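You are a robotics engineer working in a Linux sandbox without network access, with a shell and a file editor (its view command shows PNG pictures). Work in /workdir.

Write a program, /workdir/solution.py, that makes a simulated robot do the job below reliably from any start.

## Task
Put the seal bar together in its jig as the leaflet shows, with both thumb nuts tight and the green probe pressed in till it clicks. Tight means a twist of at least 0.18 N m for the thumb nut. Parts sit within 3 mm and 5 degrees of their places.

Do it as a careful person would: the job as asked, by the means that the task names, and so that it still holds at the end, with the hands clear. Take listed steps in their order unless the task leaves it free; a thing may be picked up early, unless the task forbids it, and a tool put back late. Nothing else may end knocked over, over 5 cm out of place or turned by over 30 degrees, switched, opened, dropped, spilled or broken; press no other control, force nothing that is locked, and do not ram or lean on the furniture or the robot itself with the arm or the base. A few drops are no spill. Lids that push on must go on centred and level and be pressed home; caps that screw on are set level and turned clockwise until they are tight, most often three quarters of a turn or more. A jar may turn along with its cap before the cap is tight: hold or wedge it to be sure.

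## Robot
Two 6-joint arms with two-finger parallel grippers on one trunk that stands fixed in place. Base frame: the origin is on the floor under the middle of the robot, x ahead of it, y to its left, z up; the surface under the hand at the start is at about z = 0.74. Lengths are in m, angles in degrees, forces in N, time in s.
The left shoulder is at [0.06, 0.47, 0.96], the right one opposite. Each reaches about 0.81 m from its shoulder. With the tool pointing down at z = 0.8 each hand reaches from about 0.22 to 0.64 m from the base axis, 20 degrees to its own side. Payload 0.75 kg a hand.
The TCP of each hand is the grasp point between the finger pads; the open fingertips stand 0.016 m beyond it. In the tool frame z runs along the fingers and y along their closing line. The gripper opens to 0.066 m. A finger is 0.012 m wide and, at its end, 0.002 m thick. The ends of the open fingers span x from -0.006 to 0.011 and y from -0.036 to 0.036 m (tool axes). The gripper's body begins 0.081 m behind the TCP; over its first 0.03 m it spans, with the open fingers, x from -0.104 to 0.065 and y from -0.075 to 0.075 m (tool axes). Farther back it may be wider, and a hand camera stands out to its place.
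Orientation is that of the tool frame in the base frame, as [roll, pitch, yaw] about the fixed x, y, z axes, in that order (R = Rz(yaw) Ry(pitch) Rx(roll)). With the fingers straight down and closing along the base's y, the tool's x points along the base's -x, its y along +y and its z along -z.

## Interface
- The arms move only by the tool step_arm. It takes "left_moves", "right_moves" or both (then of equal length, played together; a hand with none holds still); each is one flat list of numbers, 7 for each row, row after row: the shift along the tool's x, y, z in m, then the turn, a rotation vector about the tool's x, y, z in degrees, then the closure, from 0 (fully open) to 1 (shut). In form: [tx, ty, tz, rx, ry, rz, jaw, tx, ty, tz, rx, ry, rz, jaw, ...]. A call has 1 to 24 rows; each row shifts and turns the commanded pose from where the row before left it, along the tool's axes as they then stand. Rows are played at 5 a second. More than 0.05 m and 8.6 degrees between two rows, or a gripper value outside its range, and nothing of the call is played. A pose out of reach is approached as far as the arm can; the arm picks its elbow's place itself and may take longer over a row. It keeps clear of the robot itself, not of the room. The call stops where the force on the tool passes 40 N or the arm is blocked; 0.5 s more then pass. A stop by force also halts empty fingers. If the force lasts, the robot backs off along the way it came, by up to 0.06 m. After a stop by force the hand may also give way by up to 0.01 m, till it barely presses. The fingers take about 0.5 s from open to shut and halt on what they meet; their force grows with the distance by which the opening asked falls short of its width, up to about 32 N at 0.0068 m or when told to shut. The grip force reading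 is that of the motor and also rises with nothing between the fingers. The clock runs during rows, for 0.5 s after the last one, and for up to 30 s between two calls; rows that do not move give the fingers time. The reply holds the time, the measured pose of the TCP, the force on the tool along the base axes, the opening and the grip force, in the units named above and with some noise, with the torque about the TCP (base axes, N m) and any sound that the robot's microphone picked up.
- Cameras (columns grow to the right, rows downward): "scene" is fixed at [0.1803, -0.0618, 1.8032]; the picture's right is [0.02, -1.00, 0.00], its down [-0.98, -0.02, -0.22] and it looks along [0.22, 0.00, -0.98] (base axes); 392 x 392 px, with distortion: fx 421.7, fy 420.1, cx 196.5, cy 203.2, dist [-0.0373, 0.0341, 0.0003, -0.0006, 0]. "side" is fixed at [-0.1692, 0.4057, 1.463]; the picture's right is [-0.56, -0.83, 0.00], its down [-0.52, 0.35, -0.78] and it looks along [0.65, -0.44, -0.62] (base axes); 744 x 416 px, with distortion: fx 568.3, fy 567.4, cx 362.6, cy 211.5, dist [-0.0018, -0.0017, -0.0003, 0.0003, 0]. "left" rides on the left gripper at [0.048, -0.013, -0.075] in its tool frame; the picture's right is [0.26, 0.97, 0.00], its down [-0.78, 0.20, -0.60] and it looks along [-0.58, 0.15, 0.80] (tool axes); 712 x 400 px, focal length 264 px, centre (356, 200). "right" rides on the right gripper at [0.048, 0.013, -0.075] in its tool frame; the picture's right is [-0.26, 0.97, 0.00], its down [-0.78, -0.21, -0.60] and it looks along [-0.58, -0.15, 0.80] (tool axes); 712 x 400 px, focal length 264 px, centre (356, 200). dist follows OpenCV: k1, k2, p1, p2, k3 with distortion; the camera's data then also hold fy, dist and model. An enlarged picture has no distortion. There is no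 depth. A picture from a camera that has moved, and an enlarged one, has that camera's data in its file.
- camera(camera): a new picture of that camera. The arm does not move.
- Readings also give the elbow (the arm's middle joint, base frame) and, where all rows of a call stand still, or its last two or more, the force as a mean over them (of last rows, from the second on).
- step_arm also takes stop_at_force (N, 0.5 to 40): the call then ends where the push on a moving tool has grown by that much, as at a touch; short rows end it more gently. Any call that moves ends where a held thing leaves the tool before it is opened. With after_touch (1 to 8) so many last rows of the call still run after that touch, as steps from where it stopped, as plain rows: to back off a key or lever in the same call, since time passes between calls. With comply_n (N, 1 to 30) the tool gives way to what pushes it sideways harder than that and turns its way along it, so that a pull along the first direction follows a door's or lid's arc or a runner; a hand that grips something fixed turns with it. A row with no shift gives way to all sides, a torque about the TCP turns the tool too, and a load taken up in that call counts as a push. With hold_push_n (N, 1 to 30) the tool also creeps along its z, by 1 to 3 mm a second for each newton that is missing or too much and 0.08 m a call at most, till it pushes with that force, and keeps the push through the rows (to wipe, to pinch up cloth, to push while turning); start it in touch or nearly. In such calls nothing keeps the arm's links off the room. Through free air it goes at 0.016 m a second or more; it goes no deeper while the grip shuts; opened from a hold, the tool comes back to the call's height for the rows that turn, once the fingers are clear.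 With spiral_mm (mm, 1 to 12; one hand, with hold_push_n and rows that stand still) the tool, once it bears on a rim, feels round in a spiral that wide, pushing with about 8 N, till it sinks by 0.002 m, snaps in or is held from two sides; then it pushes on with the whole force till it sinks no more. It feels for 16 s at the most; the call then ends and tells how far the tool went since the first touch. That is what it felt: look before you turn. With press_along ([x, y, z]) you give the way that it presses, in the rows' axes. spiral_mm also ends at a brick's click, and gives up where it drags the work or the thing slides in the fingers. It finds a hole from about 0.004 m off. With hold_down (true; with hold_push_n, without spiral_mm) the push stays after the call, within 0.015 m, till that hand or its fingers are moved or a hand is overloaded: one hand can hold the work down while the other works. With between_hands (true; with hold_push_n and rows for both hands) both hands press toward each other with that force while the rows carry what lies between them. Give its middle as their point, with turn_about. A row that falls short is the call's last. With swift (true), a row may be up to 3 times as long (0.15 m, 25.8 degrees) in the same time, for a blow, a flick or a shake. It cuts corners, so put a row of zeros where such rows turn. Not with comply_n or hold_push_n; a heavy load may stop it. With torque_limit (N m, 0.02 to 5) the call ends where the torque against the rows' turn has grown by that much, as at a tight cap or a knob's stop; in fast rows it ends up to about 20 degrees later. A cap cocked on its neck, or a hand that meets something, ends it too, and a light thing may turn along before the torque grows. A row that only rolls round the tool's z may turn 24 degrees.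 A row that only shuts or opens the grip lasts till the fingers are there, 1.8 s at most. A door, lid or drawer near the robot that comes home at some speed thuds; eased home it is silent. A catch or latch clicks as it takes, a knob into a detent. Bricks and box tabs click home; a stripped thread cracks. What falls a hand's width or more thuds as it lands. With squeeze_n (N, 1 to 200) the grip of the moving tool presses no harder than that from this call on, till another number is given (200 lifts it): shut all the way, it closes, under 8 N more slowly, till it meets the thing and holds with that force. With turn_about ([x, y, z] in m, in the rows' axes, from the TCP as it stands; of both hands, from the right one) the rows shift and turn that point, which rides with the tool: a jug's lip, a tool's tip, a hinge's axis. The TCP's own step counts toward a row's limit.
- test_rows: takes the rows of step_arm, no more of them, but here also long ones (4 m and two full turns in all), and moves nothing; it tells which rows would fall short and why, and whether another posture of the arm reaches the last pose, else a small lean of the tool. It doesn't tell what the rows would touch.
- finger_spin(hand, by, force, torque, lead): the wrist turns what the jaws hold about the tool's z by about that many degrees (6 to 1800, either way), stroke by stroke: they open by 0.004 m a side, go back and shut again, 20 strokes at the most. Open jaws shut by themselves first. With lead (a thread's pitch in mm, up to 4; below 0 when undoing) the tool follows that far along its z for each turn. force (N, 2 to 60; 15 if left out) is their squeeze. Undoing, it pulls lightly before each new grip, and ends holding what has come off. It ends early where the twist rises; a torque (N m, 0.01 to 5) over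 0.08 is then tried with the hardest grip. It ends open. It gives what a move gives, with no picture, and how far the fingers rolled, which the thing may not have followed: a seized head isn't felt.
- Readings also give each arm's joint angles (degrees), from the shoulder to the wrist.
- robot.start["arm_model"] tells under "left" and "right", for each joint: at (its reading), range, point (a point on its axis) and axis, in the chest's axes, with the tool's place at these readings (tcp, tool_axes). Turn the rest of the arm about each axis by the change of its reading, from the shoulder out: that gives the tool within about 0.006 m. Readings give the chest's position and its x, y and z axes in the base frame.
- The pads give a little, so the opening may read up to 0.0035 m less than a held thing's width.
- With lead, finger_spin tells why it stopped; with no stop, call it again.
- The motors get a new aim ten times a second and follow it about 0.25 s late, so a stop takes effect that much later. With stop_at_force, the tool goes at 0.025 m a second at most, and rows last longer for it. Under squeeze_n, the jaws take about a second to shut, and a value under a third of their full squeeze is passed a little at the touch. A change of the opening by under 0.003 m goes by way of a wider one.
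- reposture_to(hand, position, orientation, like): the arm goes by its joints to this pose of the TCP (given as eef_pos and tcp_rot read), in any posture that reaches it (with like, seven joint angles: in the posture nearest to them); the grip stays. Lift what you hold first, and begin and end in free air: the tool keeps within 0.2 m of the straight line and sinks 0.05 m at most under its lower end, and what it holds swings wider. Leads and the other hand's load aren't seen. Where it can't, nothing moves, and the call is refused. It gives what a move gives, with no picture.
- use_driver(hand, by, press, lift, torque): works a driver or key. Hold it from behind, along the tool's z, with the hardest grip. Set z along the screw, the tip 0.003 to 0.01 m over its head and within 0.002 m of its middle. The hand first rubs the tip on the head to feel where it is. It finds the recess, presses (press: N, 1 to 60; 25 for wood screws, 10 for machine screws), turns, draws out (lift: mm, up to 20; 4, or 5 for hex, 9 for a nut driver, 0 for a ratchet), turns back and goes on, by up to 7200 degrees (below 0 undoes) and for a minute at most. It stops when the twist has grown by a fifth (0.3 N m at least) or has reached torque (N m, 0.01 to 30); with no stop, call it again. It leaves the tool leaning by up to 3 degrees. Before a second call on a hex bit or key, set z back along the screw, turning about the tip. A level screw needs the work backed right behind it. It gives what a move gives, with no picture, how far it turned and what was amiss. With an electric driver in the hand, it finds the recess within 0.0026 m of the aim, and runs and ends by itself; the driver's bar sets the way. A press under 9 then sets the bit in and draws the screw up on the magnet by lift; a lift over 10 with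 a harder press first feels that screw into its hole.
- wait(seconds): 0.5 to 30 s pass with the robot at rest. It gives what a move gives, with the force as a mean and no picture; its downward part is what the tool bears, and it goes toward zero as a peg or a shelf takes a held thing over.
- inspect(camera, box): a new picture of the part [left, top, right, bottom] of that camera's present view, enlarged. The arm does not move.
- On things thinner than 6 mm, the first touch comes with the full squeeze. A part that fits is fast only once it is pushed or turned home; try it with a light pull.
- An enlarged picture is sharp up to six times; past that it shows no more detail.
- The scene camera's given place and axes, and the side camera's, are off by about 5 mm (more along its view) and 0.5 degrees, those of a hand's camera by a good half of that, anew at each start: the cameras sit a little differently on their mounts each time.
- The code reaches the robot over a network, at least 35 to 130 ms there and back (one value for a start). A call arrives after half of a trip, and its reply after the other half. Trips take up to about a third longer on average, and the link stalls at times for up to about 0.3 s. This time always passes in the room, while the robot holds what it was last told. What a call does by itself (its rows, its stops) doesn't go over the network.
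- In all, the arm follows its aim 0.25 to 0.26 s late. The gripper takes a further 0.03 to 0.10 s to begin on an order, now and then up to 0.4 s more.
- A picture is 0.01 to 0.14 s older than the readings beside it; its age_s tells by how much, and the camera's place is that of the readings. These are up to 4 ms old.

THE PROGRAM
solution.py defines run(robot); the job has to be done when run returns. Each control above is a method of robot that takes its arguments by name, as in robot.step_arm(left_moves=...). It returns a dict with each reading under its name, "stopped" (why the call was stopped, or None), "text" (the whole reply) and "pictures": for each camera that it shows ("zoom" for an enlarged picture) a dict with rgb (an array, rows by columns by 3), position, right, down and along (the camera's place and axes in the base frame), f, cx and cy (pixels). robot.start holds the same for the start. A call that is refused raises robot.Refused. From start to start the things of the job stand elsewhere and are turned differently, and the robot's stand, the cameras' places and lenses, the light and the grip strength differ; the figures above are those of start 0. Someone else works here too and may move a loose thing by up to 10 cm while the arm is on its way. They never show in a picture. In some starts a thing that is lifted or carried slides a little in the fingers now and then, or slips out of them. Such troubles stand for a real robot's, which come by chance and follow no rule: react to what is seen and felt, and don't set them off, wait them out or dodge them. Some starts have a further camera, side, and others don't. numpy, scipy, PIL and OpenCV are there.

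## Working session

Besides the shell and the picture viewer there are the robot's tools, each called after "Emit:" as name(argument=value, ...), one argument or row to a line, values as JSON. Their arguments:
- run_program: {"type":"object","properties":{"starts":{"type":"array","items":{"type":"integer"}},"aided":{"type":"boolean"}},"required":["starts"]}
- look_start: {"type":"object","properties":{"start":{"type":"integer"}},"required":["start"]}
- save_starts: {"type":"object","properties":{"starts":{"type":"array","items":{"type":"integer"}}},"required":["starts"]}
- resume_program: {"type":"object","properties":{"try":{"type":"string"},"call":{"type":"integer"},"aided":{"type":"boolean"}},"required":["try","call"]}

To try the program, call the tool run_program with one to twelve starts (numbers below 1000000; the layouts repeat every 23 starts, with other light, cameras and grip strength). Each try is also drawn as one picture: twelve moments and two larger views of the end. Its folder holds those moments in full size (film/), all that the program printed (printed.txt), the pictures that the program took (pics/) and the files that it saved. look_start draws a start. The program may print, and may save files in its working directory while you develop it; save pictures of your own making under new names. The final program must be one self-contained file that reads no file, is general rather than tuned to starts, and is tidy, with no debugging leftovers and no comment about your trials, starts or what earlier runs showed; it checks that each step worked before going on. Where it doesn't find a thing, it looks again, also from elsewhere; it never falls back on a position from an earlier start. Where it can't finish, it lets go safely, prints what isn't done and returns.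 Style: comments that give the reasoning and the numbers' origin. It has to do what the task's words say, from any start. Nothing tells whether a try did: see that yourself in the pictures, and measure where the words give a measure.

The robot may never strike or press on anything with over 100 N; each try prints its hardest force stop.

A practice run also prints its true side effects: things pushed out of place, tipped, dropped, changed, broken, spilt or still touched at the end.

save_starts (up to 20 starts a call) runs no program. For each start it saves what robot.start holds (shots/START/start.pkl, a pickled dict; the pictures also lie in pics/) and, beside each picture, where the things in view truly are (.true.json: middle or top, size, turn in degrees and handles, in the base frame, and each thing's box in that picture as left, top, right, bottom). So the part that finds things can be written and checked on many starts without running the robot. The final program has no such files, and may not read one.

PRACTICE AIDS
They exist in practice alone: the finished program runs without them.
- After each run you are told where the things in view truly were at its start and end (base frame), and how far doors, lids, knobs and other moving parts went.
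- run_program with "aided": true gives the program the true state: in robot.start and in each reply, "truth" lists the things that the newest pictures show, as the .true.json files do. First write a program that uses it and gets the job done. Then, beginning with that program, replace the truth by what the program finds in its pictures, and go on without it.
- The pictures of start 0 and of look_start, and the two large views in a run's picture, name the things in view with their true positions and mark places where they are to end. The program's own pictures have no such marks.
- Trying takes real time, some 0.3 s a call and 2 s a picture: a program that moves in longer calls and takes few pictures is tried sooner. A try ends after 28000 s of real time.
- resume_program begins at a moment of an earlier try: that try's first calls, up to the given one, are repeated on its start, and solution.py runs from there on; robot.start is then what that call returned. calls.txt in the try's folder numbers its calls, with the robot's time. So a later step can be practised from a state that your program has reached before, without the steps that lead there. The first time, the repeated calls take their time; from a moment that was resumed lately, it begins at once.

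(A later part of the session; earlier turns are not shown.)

```bash
cd /workdir && wc -l src/* && cat build.sh ed.py && ls runs | tail -30
```

```text
  116 src/a_geo.py
  318 src/b_vision.py
  131 src/c_shapes.py
  252 src/d_arm.py
   70 src/dbg.py
  102 src/e_bench.py
  110 src/f_eyes.py
  126 src/g_plan.py
  288 src/h_job.py
   66 src/k0.py
   38 src/x0.py
   18 src/x1.py
   15 src/x2.py
   28 src/x3.py
   35 src/x4.py
   12 src/x5.py
   12 src/x6.py
 1737 total
#!/bin/bash
# build.sh [extra files]: core modules + extras -> solution.py
cd /workdir; cat src/a_geo.py src/b_vision.py src/c_shapes.py src/d_arm.py src/e_bench.py src/f_eyes.py src/g_plan.py src/h_job.py $(for f in "$@"; do echo src/$f.py; done) > solution.py; python3 -c "exec(open('/workdir/solution.py').read())"
def sub(fn,a,b,cnt=1):
    fn='/workdir/src/'+fn+'.py'; s=open(fn).read(); assert a in s,(fn,a); open(fn,'w').write(s.replace(a,b,cnt))
def cut(fn,a,b,new):
    fn='/workdir/src/'+fn+'.py'; s=open(fn).read(); i=s.index(a); j=s.index(b,i+1) if b else len(s); open(fn,'w').write(s[:i]+new+s[j:])
011_start3
011_start4
011_start5
011_start6
011_start7
011_start8
011_start9
012_start10
012_start11
012_start12
012_start13
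012_start14
012_start15
012_start16
012_start17
012_start18
012_start19
013_start11
013_start16
013_start6
014_start11
014_start16
014_start6
015_start11
015_start16
015_start6
016_start1
016_start11
016_start16
016_start6
```

```bash
cd /workdir && cat src/a_geo.py src/b_vision.py src/c_shapes.py
```

```text
from functools import cached_property
from itertools import product

import numpy as np
import cv2
from scipy.spatial import ConvexHull
from scipy.spatial.transform import Rotation

MM = 1e-3
TABLE = 0.74                                    # height of the bench top
EX, EY, EZ = np.eye(3)
rad, deg, norm, inv, span = np.radians, np.degrees, np.linalg.norm, np.linalg.inv, np.linspace


# ---------------------------------------------------------------- geometry

def unit(v):
    v = np.asarray(v, float)
    return v / norm(v, axis=-1, keepdims=True)


def rot(axis, angle):
    """Rotation matrix about a unit axis; the angle in degrees."""
    x, y, z = axis
    k = np.array([[0, -z, y], [z, 0, -x], [-y, x, 0]])
    return np.eye(3) + np.sin(rad(angle)) * k + (1 - np.cos(rad(angle))) * k @ k


def frame(p=(0, 0, 0), R=np.eye(3)):
    """A pose as a 4 x 4 matrix, or a stack of them."""
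    T = np.zeros(np.broadcast_shapes(np.shape(p)[:-1], np.shape(R)[:-2]) + (4, 4))
    T[..., :3, :3], T[..., :3, 3], T[..., 3, 3] = R, p, 1
    return T


def apply(T, points):
    return np.asarray(points, float) @ T[:3, :3].T + T[:3, 3]


def shifted(T, d):
    return frame(T[..., :3, 3] + d, T[..., :3, :3])


def twist(x, pivot):
    """The motion that turns by the rotation vector x[3:] about pivot, then shifts by x[:3]."""
    R = Rotation.from_rotvec(x[3:]).as_matrix()
    return frame(pivot - R @ pivot + x[:3], R)


def offset(A, B):
    """Shift and rotation vector, in base axes, that lead from pose A to pose B."""
    return np.r_[B[:3, 3] - A[:3, 3], Rotation.from_matrix(B[:3, :3] @ A[:3, :3].T).as_rotvec()]


def between(A, B, t):
    return twist(offset(A, B) * t, A[:3, 3]) @ A


def heading(v):
    return deg(np.arctan2(v[1], v[0]))


def wrap(angle, period=360):
    return (angle + period / 2) % period - period / 2


class Solid:
    """A convex body, given by its corners and kept as half-spaces."""

    def __init__(self, corners, planes=None):
        self.corners = np.asarray(corners, float)
        if planes is None:
            planes = np.unique(ConvexHull(self.corners).equations.round(7), axis=0)
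        self.planes = planes

    def at(self, T):
        return Solid(apply(T, self.corners), self.planes @ inv(T))

    def distance(self, points):
        """Distance of points from the body, negative inside; too small beside an edge."""
        return (points @ self.planes[:, :3].T + self.planes[:, 3]).max(-1)

    def hides(self, eye, points, margin=-0.2 * MM):
        """Which points the body, grown by margin, hides from the eye."""
        start = self.planes[:, :3] @ eye + self.planes[:, 3] - margin
        rate = (points - eye) @ self.planes[:, :3].T
        t = -start / np.where(abs(rate) < 1e-12, 1e-12, rate)
        enter = np.where(rate < 0, t, 0).max(1)
        leave = np.where(rate >= 0, t, 1).min(1)
        return np.maximum(enter, 0) < np.minimum(leave, 1)


def box(x, y, z):
    """A box between the given limits, in mm."""
    return Solid(np.array([[a, b, c] for a in x for b in y for c in z]) * MM)


def skin(solids, step):
    """Points about step mm apart on the surfaces of solids."""
    points = []
    for solid in solids:
        for a, b, c in solid.corners[ConvexHull(solid.corners).simplices]:
            n = int(max(norm(b - a), norm(c - a), norm(c - b)) / (0.7 * step * MM)) + 1
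            i, j = np.triu_indices(n + 1)
            points.append(a + np.outer(n - j, b - a) / n + np.outer(i, c - a) / n)
    points = np.vstack([s.corners for s in solids] + points)
    _, first = np.unique(np.rint(points / (0.7 * step * MM)), axis=0, return_index=True)
    return np.vstack([s.corners for s in solids] + [points[first]])


def ring(axis, n):
    """n unit vectors round an axis."""
    u = unit(np.cross(axis, EX if abs(axis[0]) < 0.9 else EY))
    a = (np.arange(n) + 0.5) * 2 * np.pi / n
    return np.outer(np.cos(a), u) + np.outer(np.sin(a), np.cross(axis, u))


# ---------------------------------------------------------------- seeing

BLUE, BRASS, BROWN, GREEN, LIGHT, DARK, UNSEEN, ANY = range(8)
# How well a pixel's colour (column) suits the one expected (row).  Steel takes any colour
# but the bench's, and a dark pixel may be a shadow or the robot.
SUITS = np.eye(8, dtype=np.float32)
SUITS[:, UNSEEN], SUITS[:DARK, DARK], SUITS[ANY, BRASS:UNSEEN] = 0.6, 0.3, 1


class Shape:
    """What a rigid thing looks like: edges to measure it by, patches of colour to find
    it by, and convex bodies that hide things and must not be hit.  Built in mm."""

    def __init__(self):
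        # An edge point: place, tangent, direction into its face, that face's normal, colour.
        self.edges = np.zeros((0, 13))
        self.patches = np.zeros((0, 4))         # place, colour
        self.tubes = []                         # their outline depends on the view
        self.solids = []

    def _add_edges(self, points, tangent, inward, normal, colour):
        columns = np.broadcast_arrays(points * MM, tangent, inward, normal)
        self.edges = np.vstack([self.edges, np.c_[np.hstack(columns), [colour] * len(points)]])

    def line(self, a, b, inward, normal, colour, step=3):
        a, b = np.array(a, float), np.array(b, float)
        n = max(3, int(norm(b - a) / step))
        self._add_edges(np.linspace(a, b, n + 2)[1:-1], unit(b - a), inward, normal, colour)

    def block(self, x, y, z, colour, faces="xyz"):
        """A box with the rims of its faces across the named axes."""
        limits = (x, y, z)
        self.solids.append(box(*limits))
        for i in map("xyz".index, faces):
            for side in (0, 1):
                for j in {0, 1, 2} - {i}:
                    for end in (0, 1):
                        a = np.zeros(3)
                        a[i], a[j] = limits[i][side], limits[j][end]
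                        along = np.eye(3)[3 - i - j]
                        self.line(a + along * limits[3 - i - j][0], a + along * limits[3 - i - j][1],
                                  np.eye(3)[j] * (1 - 2 * end), np.eye(3)[i] * (2 * side - 1), colour)

    def circle(self, centre, normal, radius, colour, hole=False):
        out = ring(normal, int(np.clip(5 * radius, 16, 48)))
        self._add_edges(centre + radius * out, np.cross(normal, out), out if hole else -out,
                        normal, colour)

    def tube(self, a, b, radius, colour, ends=(True, True)):
        """A cylinder, with the rims of those ends that have a sharp one."""
        a, b = np.array(a, float), np.array(b, float)
        axis = unit(b - a)
        self.tubes.append((a * MM, b * MM, radius * MM, colour))
        self.solids.append(Solid(np.vstack([e + radius * ring(axis, 12) for e in (a, b)]) * MM))
        out = ring(axis, int(np.clip(5 * radius, 16, 48)))
        for centre, normal, sharp in zip((a, b), (-axis, axis), ends):
            if sharp:
                self.circle(centre, normal, radius, colour)
                self._add_edges(centre + radius * out, np.cross(axis, out), -normal, out, colour)

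    def patch(self, xs, ys, zs, colour):
        grid = np.stack(np.meshgrid(xs, ys, zs), -1).reshape(-1, 3) * MM
        self.patches = np.vstack([self.patches, np.c_[grid, [colour] * len(grid)]])

    def plus(self, other, T):
        """This shape together with another that stands at T in its frame."""
        both, R = Shape(), T[:3, :3]
        e, p = other.edges, other.patches
        both.edges = np.vstack([self.edges, np.c_[apply(T, e[:, :3]), e[:, 3:6] @ R.T,
                                                  e[:, 6:9] @ R.T, e[:, 9:12] @ R.T, e[:, 12]]])
        both.patches = np.vstack([self.patches, np.c_[apply(T, p[:, :3]), p[:, 3]]])
        both.tubes = self.tubes + [(apply(T, a), apply(T, b), r, c) for a, b, r, c in other.tubes]
        both.solids = self.solids + other.solids_at(T)
        return both

    def solids_at(self, T):
        return [s.at(T) for s in self.solids]

    def outline(self, eye):
        """The edge points that face the eye: place, tangent, inward direction, colour."""
        e = self.edges
        e = e[(unit(eye - e[:, :3]) * e[:, 9:12]).sum(1) > 0.12]
        found = [e[:, [0, 1, 2, 3, 4, 5, 6, 7, 8, 12]]]
        for a, b, radius, colour in self.tubes:
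            axis = unit(b - a)
            across = eye - a - axis * ((eye - a) @ axis)
            sine = radius / norm(across)
            if sine < 0.9:
                n = int(np.clip(norm(b - a) / MM, 6, 40))
                for side in (-1, 1):
                    out = sine * unit(across) + side * np.sqrt(1 - sine ** 2) * np.cross(axis, unit(across))
                    points = np.linspace(a, b, n + 2)[1:-1] + radius * out
                    found.append(np.c_[points, np.tile(np.r_[axis, -out, colour], (n, 1))])
        return np.vstack(found)


def tints(rgb):
    """Logarithmic lightness, red against blue, and green against both: light of another
    strength or cast only adds a constant to each."""
    r, g, b = np.moveaxis(np.log(cv2.GaussianBlur(rgb, (0, 0), 0.7) + 8), 2, 0)
    return np.stack([(r + g + b) / 3, r - b, g - (r + b) / 2], -1)


def bench_tint(rgb):
    t = tints(rgb.astype(np.float32)).reshape(-1, 3)
    return np.median(t[(t[:, 1] < -0.25) & (t[:, 0] > np.log(50))], axis=0)


def camera_pose(picture):
    axes = np.array([picture["right"], picture["down"], picture["along"]]).T
    return frame(picture["position"], Rotation.from_matrix(axes).as_matrix())


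class View:
    """The geometry of a picture without distortion.  Screens are the solids of the robot
    that may be in the way."""

    def __init__(self, picture, pose, screens):
        self.f = picture["f"]
        self.centre = np.array([picture["cx"], picture["cy"]]) - 0.5
        self.size = np.array(picture["rgb"].shape[1::-1])
        self.pose = pose
        self.screens = [solid.at(inv(pose)) for solid in screens]

    def pixels(self, points):
        """Where points show, and how far ahead of the camera they are."""
        c = apply(inv(self.pose), points)
        return self.centre + self.f * c[..., :2] / np.maximum(c[..., 2:], 1e-3), c[..., 2]

    def covers(self, uv, border=4):
        return ((uv > border) & (uv < self.size - 1 - border)).all(-1)

    def sees(self, points, solids):
        uv, depth = self.pixels(points)
        seen = self.covers(uv) & (depth > 0.02)
        for solid in solids:
            seen[seen] = ~solid.hides(self.pose[:3, 3], points[seen])
        local = apply(inv(self.pose), points)
        for solid in self.screens:
            seen[seen] = ~solid.hides(np.zeros(3), local[seen], 0.7 * MM)
        return seen

    def motion(self, points, centre):
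        """Where points show, and how those pixels move with a twist about the centre."""
        uv, depth = self.pixels(points)
        pull = np.dstack([np.tile(np.eye(2), (len(uv), 1, 1)), (self.centre - uv) / self.f])
        pull = (self.f / depth)[:, None, None] * pull @ self.pose[:3, :3].T
        return uv, np.dstack([pull, np.cross((points - centre)[:, None], pull)])

    def outline(self, shape, T, solids):
        """The shape's edge points in view, their normals in the picture and the colours inside."""
        e = shape.outline(apply(inv(T), self.pose[:3, 3]))
        e = e[self.sees(apply(T, e[:, :3]), solids + shape.solids_at(T))]
        points = apply(T, e[:, :3])
        uv, _ = self.pixels(points)
        tangent, inward = (self.pixels(apply(T, e[:, :3] + 1e-4 * e[:, k:k + 3]))[0] - uv for k in (3, 6))
        normal = unit(tangent[:, ::-1] * [1, -1] + 1e-12)
        return points, normal * np.where((normal * inward).sum(1) < 0, -1, 1)[:, None], e[:, 9].astype(int)

    def information(self, shape, T, solids):
        """What the visible edges would tell of a shape's pose if each were measured to 1 mm."""
        points, normal, _ = self.outline(shape, T, solids)
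        J = (normal[..., None] * self.motion(points, T[:3, 3])[1]).sum(1) * self.pixels(points)[1][:, None] / self.f
        return J.T @ J / MM ** 2


class Shot(View):
    """A view with its picture."""

    def __init__(self, picture, pose, tint, screens=()):
        super().__init__(picture, pose, screens)
        self.rgb = picture["rgb"].astype(np.float32)
        # Against the bench's blue, grey things are 0.5 redder, brass and the plate 1.3;
        # brass is 0.25 greener than the plate, and the probe 0.5.
        light, red, green = np.moveaxis(tints(self.rgb) - tint, 2, 0)
        self.colours = np.where(light > -0.1, LIGHT, DARK).astype(np.uint8)
        self.colours[(red < 0.22) & (light > -0.7)] = BLUE
        self.colours[red > 0.85] = BROWN
        self.colours[(red > 0.8) & (green > 0.11)] = BRASS
        self.colours[(red < 0.7) & (green > 0.28)] = GREEN

    def plan(self, points):
        """The colour behind each of many points, with the robot blanked out."""
        v, u = np.mgrid[2:self.size[1]:4, 2:self.size[0]:4]
        rays = np.c_[(np.c_[u.ravel(), v.ravel()] - self.centre) / self.f, np.ones(u.size)]
        hidden = np.zeros(u.size, np.uint8)
        for solid in self.screens:
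            hidden |= solid.hides(np.zeros(3), 2 * rays, MM)
        hidden = cv2.resize(cv2.dilate(hidden.reshape(u.shape), None), self.colours.shape[::-1])
        uv, depth = self.pixels(points)
        uv[depth < 0.02] = -1
        return cv2.remap(np.where(hidden, UNSEEN, self.colours).astype(np.uint8), uv.astype(np.float32), None,
                         cv2.INTER_NEAREST, borderValue=UNSEEN)

    def colour_at(self, uv):
        u, v = np.moveaxis(np.clip(np.rint(uv), 0, self.size - 1).astype(int), -1, 0)
        return self.colours[v, u]

    @cached_property
    def evidence(self):
        """Pictures of how well each pixel suits each colour, and then of how near it is to an
        edge whose normal has each of 12 directions.  Beyond the border all is undecided."""
        smooth = cv2.GaussianBlur(self.rgb, (0, 0), 1.2)
        du, dv = (cv2.Sobel(smooth, -1, *order, scale=0.25) for order in ((1, 0), (0, 1)))
        doubled = ((du + 1j * dv) ** 2).sum(2)
        slope = 10 * np.sqrt(doubled)
        edges = cv2.Canny(slope.real.astype(np.int16), slope.imag.astype(np.int16), 60, 110, L2gradient=True) > 0
        angle = np.angle(slope, deg=True)
        layers = [cv2.GaussianBlur(row[self.colours], (0, 0), 2) for row in SUITS]
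        for direction in range(0, 180, 15):
            elsewhere = ~(edges & (abs(wrap(angle - direction, 180)) < 20))
            layers.append(1 / (1 + cv2.distanceTransform(elsewhere.astype(np.uint8), cv2.DIST_L2, 3) ** 1.5 / 6))
        return np.pad(np.array(layers)[:, 1:-1, 1:-1], ((0, 0), (1, 1), (1, 1)), constant_values=0.4)

    def edge_offsets(self, uv, normal, colour, reach):
        """How far along normal (which points into the face) the best edge lies from each
        pixel, and whether there is one with the face's colour on its inner side."""
        steps = np.arange(-reach - 2, reach + 3)
        path = uv[:, None] + steps[:, None] * normal[:, None]
        along = normal[:, None, ::-1] * [1.5, -1.5]
        profile = sum(cv2.remap(self.rgb, (path + k * along).astype(np.float32), None, cv2.INTER_LINEAR,
                                borderMode=cv2.BORDER_REPLICATE) for k in (-1, 0, 1)) / 3
        slope = norm(profile[:, 2:] - profile[:, :-2], axis=2)
        before, mid, after = slope[:, :-2], slope[:, 1:-1], slope[:, 2:]
        inner = self.colour_at(path[:, 2:-2] + 2.5 * normal[:, None])
        fits = (inner == colour[:, None]) | (colour[:, None] == ANY)
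        peak = (mid > before) & (mid >= after) & (mid > 9) & fits
        score = peak * np.sqrt(mid) * np.exp(-0.5 * (steps[2:-2] / (0.6 * reach)) ** 2)
        i, k = np.arange(len(uv)), score.argmax(1)
        bend = np.minimum(before[i, k] - 2 * mid[i, k] + after[i, k], -1e-6)
        return steps[2:-2][k] + 0.5 * (before[i, k] - after[i, k]) / bend, peak[i, k]


def spread(shift, turn):
    """Standard deviations of a pose from mm and degrees, each one number or three."""
    return np.r_[np.ones(3) * shift * MM, rad(np.ones(3) * turn)]


def search(shape, T, shots, sigma, pivot, solids, rng):
    """The pose near T at which the shape's edges and colours agree best with the pictures,
    by differential evolution: a local fit would lock on to the nearest of many parallel edges."""
    views = []
    for shot in shots:
        points, normal, colour = shot.outline(shape, T, solids)
        patches = np.c_[apply(T, shape.patches[:, :3]), shape.patches[:, 3]]
        patches = patches[shot.sees(patches[:, :3], solids + shape.solids_at(T))]
        direction = np.rint(deg(np.arctan2(normal[:, 1], normal[:, 0])) / 15) % 12
        marks = np.vstack([rng.permutation(np.c_[points, len(SUITS) + direction])[:120], rng.permutation(patches)[:60]])
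        uv, J = shot.motion(marks[:, :3], pivot)
        views.append((shot, marks[:, 3].astype(int), (uv + 0.5).T.astype(np.float32), (J * sigma).transpose(1, 2, 0)))

    def score(x):
        total = -0.5 * (x ** 2).sum(1)
        for shot, layer, uv, J in views:
            u, v = (np.clip(uv[k] + x @ J[k], 0, shot.size[k] - 1).astype(int) for k in (0, 1))
            total += 0.8 * shot.evidence[layer, v, u].sum(1)
        return total

    x = 1.3 * rng.standard_normal((3000, 6))
    x = x[np.argsort(-score(x))[:120]]
    scores = score(x)
    for _ in range(70):
        a, b = rng.integers(len(x), size=(2, len(x)))
        leaders = x[rng.choice(np.argsort(-scores)[:25], len(x))]
        trial = x + rng.uniform(0.2, 0.9, (len(x), 1)) * (leaders - x + x[a] - x[b])
        new = score(trial)
        x[new > scores], scores = trial[new > scores], np.maximum(new, scores)
    return twist(x[scores.argmax()] * sigma, pivot) @ T


class Fit:
    """A measured pose; share is the part of the expected edge points that were found."""

    def __init__(self, pose, found, share, cov):
        self.pose, self.found, self.share, self.cov = pose, found, share, cov


def match_edges(shape, T, prior, shots, sigma, pivot, solids, reaches):
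    """Least squares on the distances between the shape's edges and the pictures', which
    are sought again within each of the reaches (mm).  The prior pose holds what the
    edges leave open."""
    for reach in reaches:
        x = offset(frame(pivot), T @ inv(prior) @ frame(pivot))
        centre = pivot + x[:3]
        rows, expected = [], 0
        for shot in shots:
            points, normal, colour = shot.outline(shape, T, solids)
            if len(points):
                uv, J = shot.motion(points, centre)
                scale = MM * shot.f / shot.pixels(points)[1]
                pixels = int(np.clip(round(reach * np.median(scale)), 2, 30))
                miss, ok = shot.edge_offsets(uv, normal, colour, pixels)
                noise = np.hypot(0.3, 0.1 * scale)
                rows.append(np.c_[(normal[..., None] * J).sum(1), miss, noise, np.maximum(noise, pixels / 4)][ok])
                expected += len(points)
        if not rows:
            return Fit(prior, 0, 0, np.diag(sigma ** 2))
        rows = np.vstack(rows)
        J, (miss, noise, width), step = rows[:, :6], rows[:, 6:].T, np.zeros(6)
        for narrowing in (3, 2, 1, 1):
            # Neighbouring points share their errors, so four count as one.
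            weight = 0.25 / noise ** 2 / (1 + ((miss - J @ step) / (narrowing * width)) ** 2) ** 2
            information = J.T @ (J * weight[:, None]) + np.diag(sigma ** -2)
            step = np.linalg.solve(information, J.T @ (weight * miss) - x / sigma ** 2)
        T = twist(step, centre) @ T
    found = int((abs(miss - J @ step) < 2 * noise).sum())
    return Fit(T, found, found / expected, np.linalg.inv(information))


def locate(shape, T, shots, sigma, pivot=None, solids=()):
    """Measure a shape that is expected at T, give or take sigma about the pivot."""
    pivot, solids, rng = T[:3, 3] if pivot is None else pivot, list(solids), np.random.default_rng(0)
    fits = []
    while len(fits) < 2 or len(fits) < 5 and max(fit.share for fit in fits) < 0.7:
        start = search(shape, T, shots, sigma, pivot, solids, rng) if fits else T
        fits.append(match_edges(shape, start, T, shots, sigma, pivot, solids, (2, 1.5, 1, 0.7, 0.5, 0.5)))
    return max(fits, key=lambda fit: fit.found)

# ---------------------------------------------------------------- the things
# Sizes in mm, measured in enlarged pictures.

BAR_TOP, CLAMP_TOP, PLATE_TOP, STUD_TOP, STUD_Y, GROOVE_X = 28, 44, 54, 67, 52, 16


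def make_bar():
    """The bar in its jig.  Origin: on the bench under the middle hole; the black block is at -y."""
    s, top = Shape(), BAR_TOP
    s.block((-27, 27), (-85, 85), (8, top), BRASS)
    s.block((-29, 29), (-113, -85), (8, top), DARK)
    # The grooves interrupt the rim at which the brass meets the block.
    across_groove = (abs(s.edges[:, 1] + 85 * MM) < 1e-6) & (abs(abs(s.edges[:, 0]) - GROOVE_X * MM) < 9.5 * MM)
    s.edges = s.edges[~across_groove]
    s.circle((0, 0, top), EZ, 2.9, BRASS, hole=True)
    for side in (-1, 1):
        x = side * GROOVE_X
        for wall in (-1, 1):
            s.line((x + wall * 6.5, -85, top), (x + wall * 6.5, 77, top), wall * EX, EZ, BRASS, 6)
            s.line((x + wall * 9.05, -106, top), (x + wall * 9.05, -86, top), wall * EX, EZ, ANY)
        s.line((x - 6, 77.2, top), (x + 6, 77.2, top), EY, EZ, BRASS, 2)
        s.line((x - 8, -106.8, top), (x + 8, -106.8, top), -EY, EZ, ANY, 2)
        s.tube((0, side * STUD_Y, top), (0, side * STUD_Y, PLATE_TOP), 2.95, ANY, (False, False))
        s.tube((0, side * STUD_Y, PLATE_TOP), (0, side * STUD_Y, STUD_TOP - 1), 2.5, ANY, (False, False))
        s.solids += [box((side * 28, side * 38), (y - 11, y + 11), (8, 18)) for y in (-62, 62)]
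    s.block((-42, 42), (-128.2, 100.1), (0, 6.9), LIGHT, "z")
    s.solids += [box((-20, 20), (-124, 96), (8, 18)), box((-12, 12), (-152, 124), (0, 5))]
    s.patch(span(-24, 24, 5), span(-82, 82, 20), top, BRASS)
    s.patch(span(-26, 26, 6), span(-110, -88, 4), top, DARK)
    s.patch((-39, 39), span(-124, 96, 20), 8, LIGHT)
    s.patch(span(-38, 38, 8), (-126, 98), 8, LIGHT)
    s.patch((-48, 48), span(-124, 96, 20), 0, BLUE)
    s.patch((-38, -28, -18, 18, 28, 38), (-134, 106), 0, BLUE)
    return s


def make_heater():
    """Along y, about its middle; the ceramic end is at -y."""
    s = Shape()
    s.tube((0, -71, 0), (0, 90, 0), 6.25, ANY, (False, True))
    s.tube((0, -90, 0), (0, -71.3, 0), 8.5, LIGHT)
    s.patch((-4, 0, 4), span(-64, 86, 12), 3, ANY)
    s.patch((-6, 0, 6), span(-86, -72, 4), 5, LIGHT)
    s.patch((-13, 13), span(-90, -74, 5), 0, BLUE)
    s.patch((-11, 11), span(80, 92, 5), 0, BLUE)
    s.patch(span(-9, 9, 5), (-99, 99), 0, BLUE)
    return s


def make_slab(thickness, colour):
    """The clamp or the plate: along y, about the middle of its underside."""
    s = Shape()
    s.block((-27, 27), (-80, 80), (0.7, thickness), BROWN if colour == BROWN else ANY)
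    for y in (-STUD_Y, 0, STUD_Y):
        s.circle((0, y, thickness), EZ, 3.55, colour, hole=True)
    s.patch((-23, -10, 10, 23), span(-76, 76, 12), thickness, colour)
    s.patch((-35, 35), span(-76, 76, 12), thickness / 2, BLUE)
    s.patch(span(-22, 22, 8), (-76, 76), thickness, colour)
    s.patch(span(-24, 24, 8), (-88, 88), thickness / 2, BLUE)
    return s


def make_nut():
    """Upright, about the middle of its underside."""
    s = Shape()
    s.tube((0, 0, 6.4), (0, 0, 19), 13.8, ANY)
    s.tube((0, 0, 0), (0, 0, 6.4), 7.4, ANY, (True, False))
    s.circle((0, 0, 19), EZ, 3.45, ANY, hole=True)
    for x, y, _ in ring(EZ, 12):
        s.patch(11 * x, 11 * y, 19, ANY)
        s.patch(6 * x, 6 * y, 19, ANY)
        s.patch(21 * x, 21 * y, 12, BLUE)
    return s


def make_probe():
    """Along y, about the middle of its handle; the tip is at -y."""
    s = Shape()
    s.tube((0, -13, 0), (0, 11, 0), 9, GREEN, (True, False))
    s.tube((0, 11, 0), (0, 14, 0), 6.5, GREEN, (False, True))
    s.tube((0, -19, 0), (0, -13, 0), 8, ANY, (True, False))
    s.tube((0, -50, 0), (0, -19, 0), 2.5, ANY, (False, False))
    s.tube((0, -52, 0), (0, -50, 0), 1.3, ANY, (True, False))
    s.patch((-6, 0, 6), span(-11, 11, 6), 5, GREEN)
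    s.patch((-3, 3), -17, 5, ANY)
    s.patch(0, span(-49, -23, 10), 2, ANY)
    s.patch((-14, 14), span(-14, 14, 4), 0, BLUE)
    s.patch((-7, 7), span(-48, -28, 3), 0, BLUE)
    s.patch((-6, 0, 6), 20, 0, BLUE)
    return s


def make_rack():
    """The heaters' rack, about the middle of its foot."""
    s = Shape()
    s.block((-50.4, 50.4), (-73, 73), (0, 3), LIGHT, "z")
    s.solids += [box((-45, 45), (y - 5.5, y + 5.5), (3, 23)) for y in (-55, 55)]
    s.patch((-46, -10, 0, 10, 46), span(-66, 66, 8), 3, ANY)
    s.patch((-58, 58), span(-66, 66, 10), 0, BLUE)
    s.patch((-46, -9, 0, 9, 46), (-81, 81), 0, BLUE)
    return s


def fingertips(gap):
    """The edges of the last 20 mm of the fingers, which the hand's camera sees against the bench."""
    s = Shape()
    for side in (-1, 1):
        y = side * (gap / MM / 2 - 0.43)
        s.line((-4.9, y, 16), (4.9, y, 16), -EZ, -side * EY, DARK, 0.7)
        s.line((-4.9, y, 16), (-11.65, y + side * 1.8, -4), EX, -side * EY, DARK, 1)
        s.line((4.9, y + side * 2.05, 16), (8.85, y + side * 10.9, -4), -side * EY, EX, DARK, 1)
    return s


def fingers(gap):
    """The two fingers as wedges, in the tool's frame."""
    blade = [(-5, 16, 2), (5, 16, 2), (-12, -4, 8), (-22, -56, 27), (17, -38, 26), (-18, -80, 27), (15, -80, 27)]
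    knuckle = [(17, -38, 25), (26, -50, 27), (27, -60, 27), (15, -66, 27), (0, -50, 27)]
    return [Solid([np.array([x, side * (gap / MM / 2 + y), z]) * MM for x, z, thick in part for y in (0, thick)])
            for side in (-1, 1) for part in (blade, knuckle)]


# The rest of the hand: rail, motor, the camera in use and the spare one opposite; and the arm.
GRIPPER = [box((-24, 20), (-76, 76), (-108, -80)), box((-34, 26), (-30, 30), (-215, -100)),
           box((46, 63), (-24, 24), (-96, -78)),
           Solid([np.array([x, y, z]) * MM for y in (-25, 25) for x, z in
                  ((-107, -95), (-116, -118), (-70, -138), (-30, -140), (-30, -115), (-62, -110))])]
LOWER_ARM, UPPER_ARM = box((-40, 40), (-48, 48), (-330, 20)), box((-100, 40), (-55, 55), (-330, 45))
BAR, RACK = make_bar(), make_rack()
DECK = box((0, 184), (-600, 600), (700, 841))   # the robot's own, in the base frame
```

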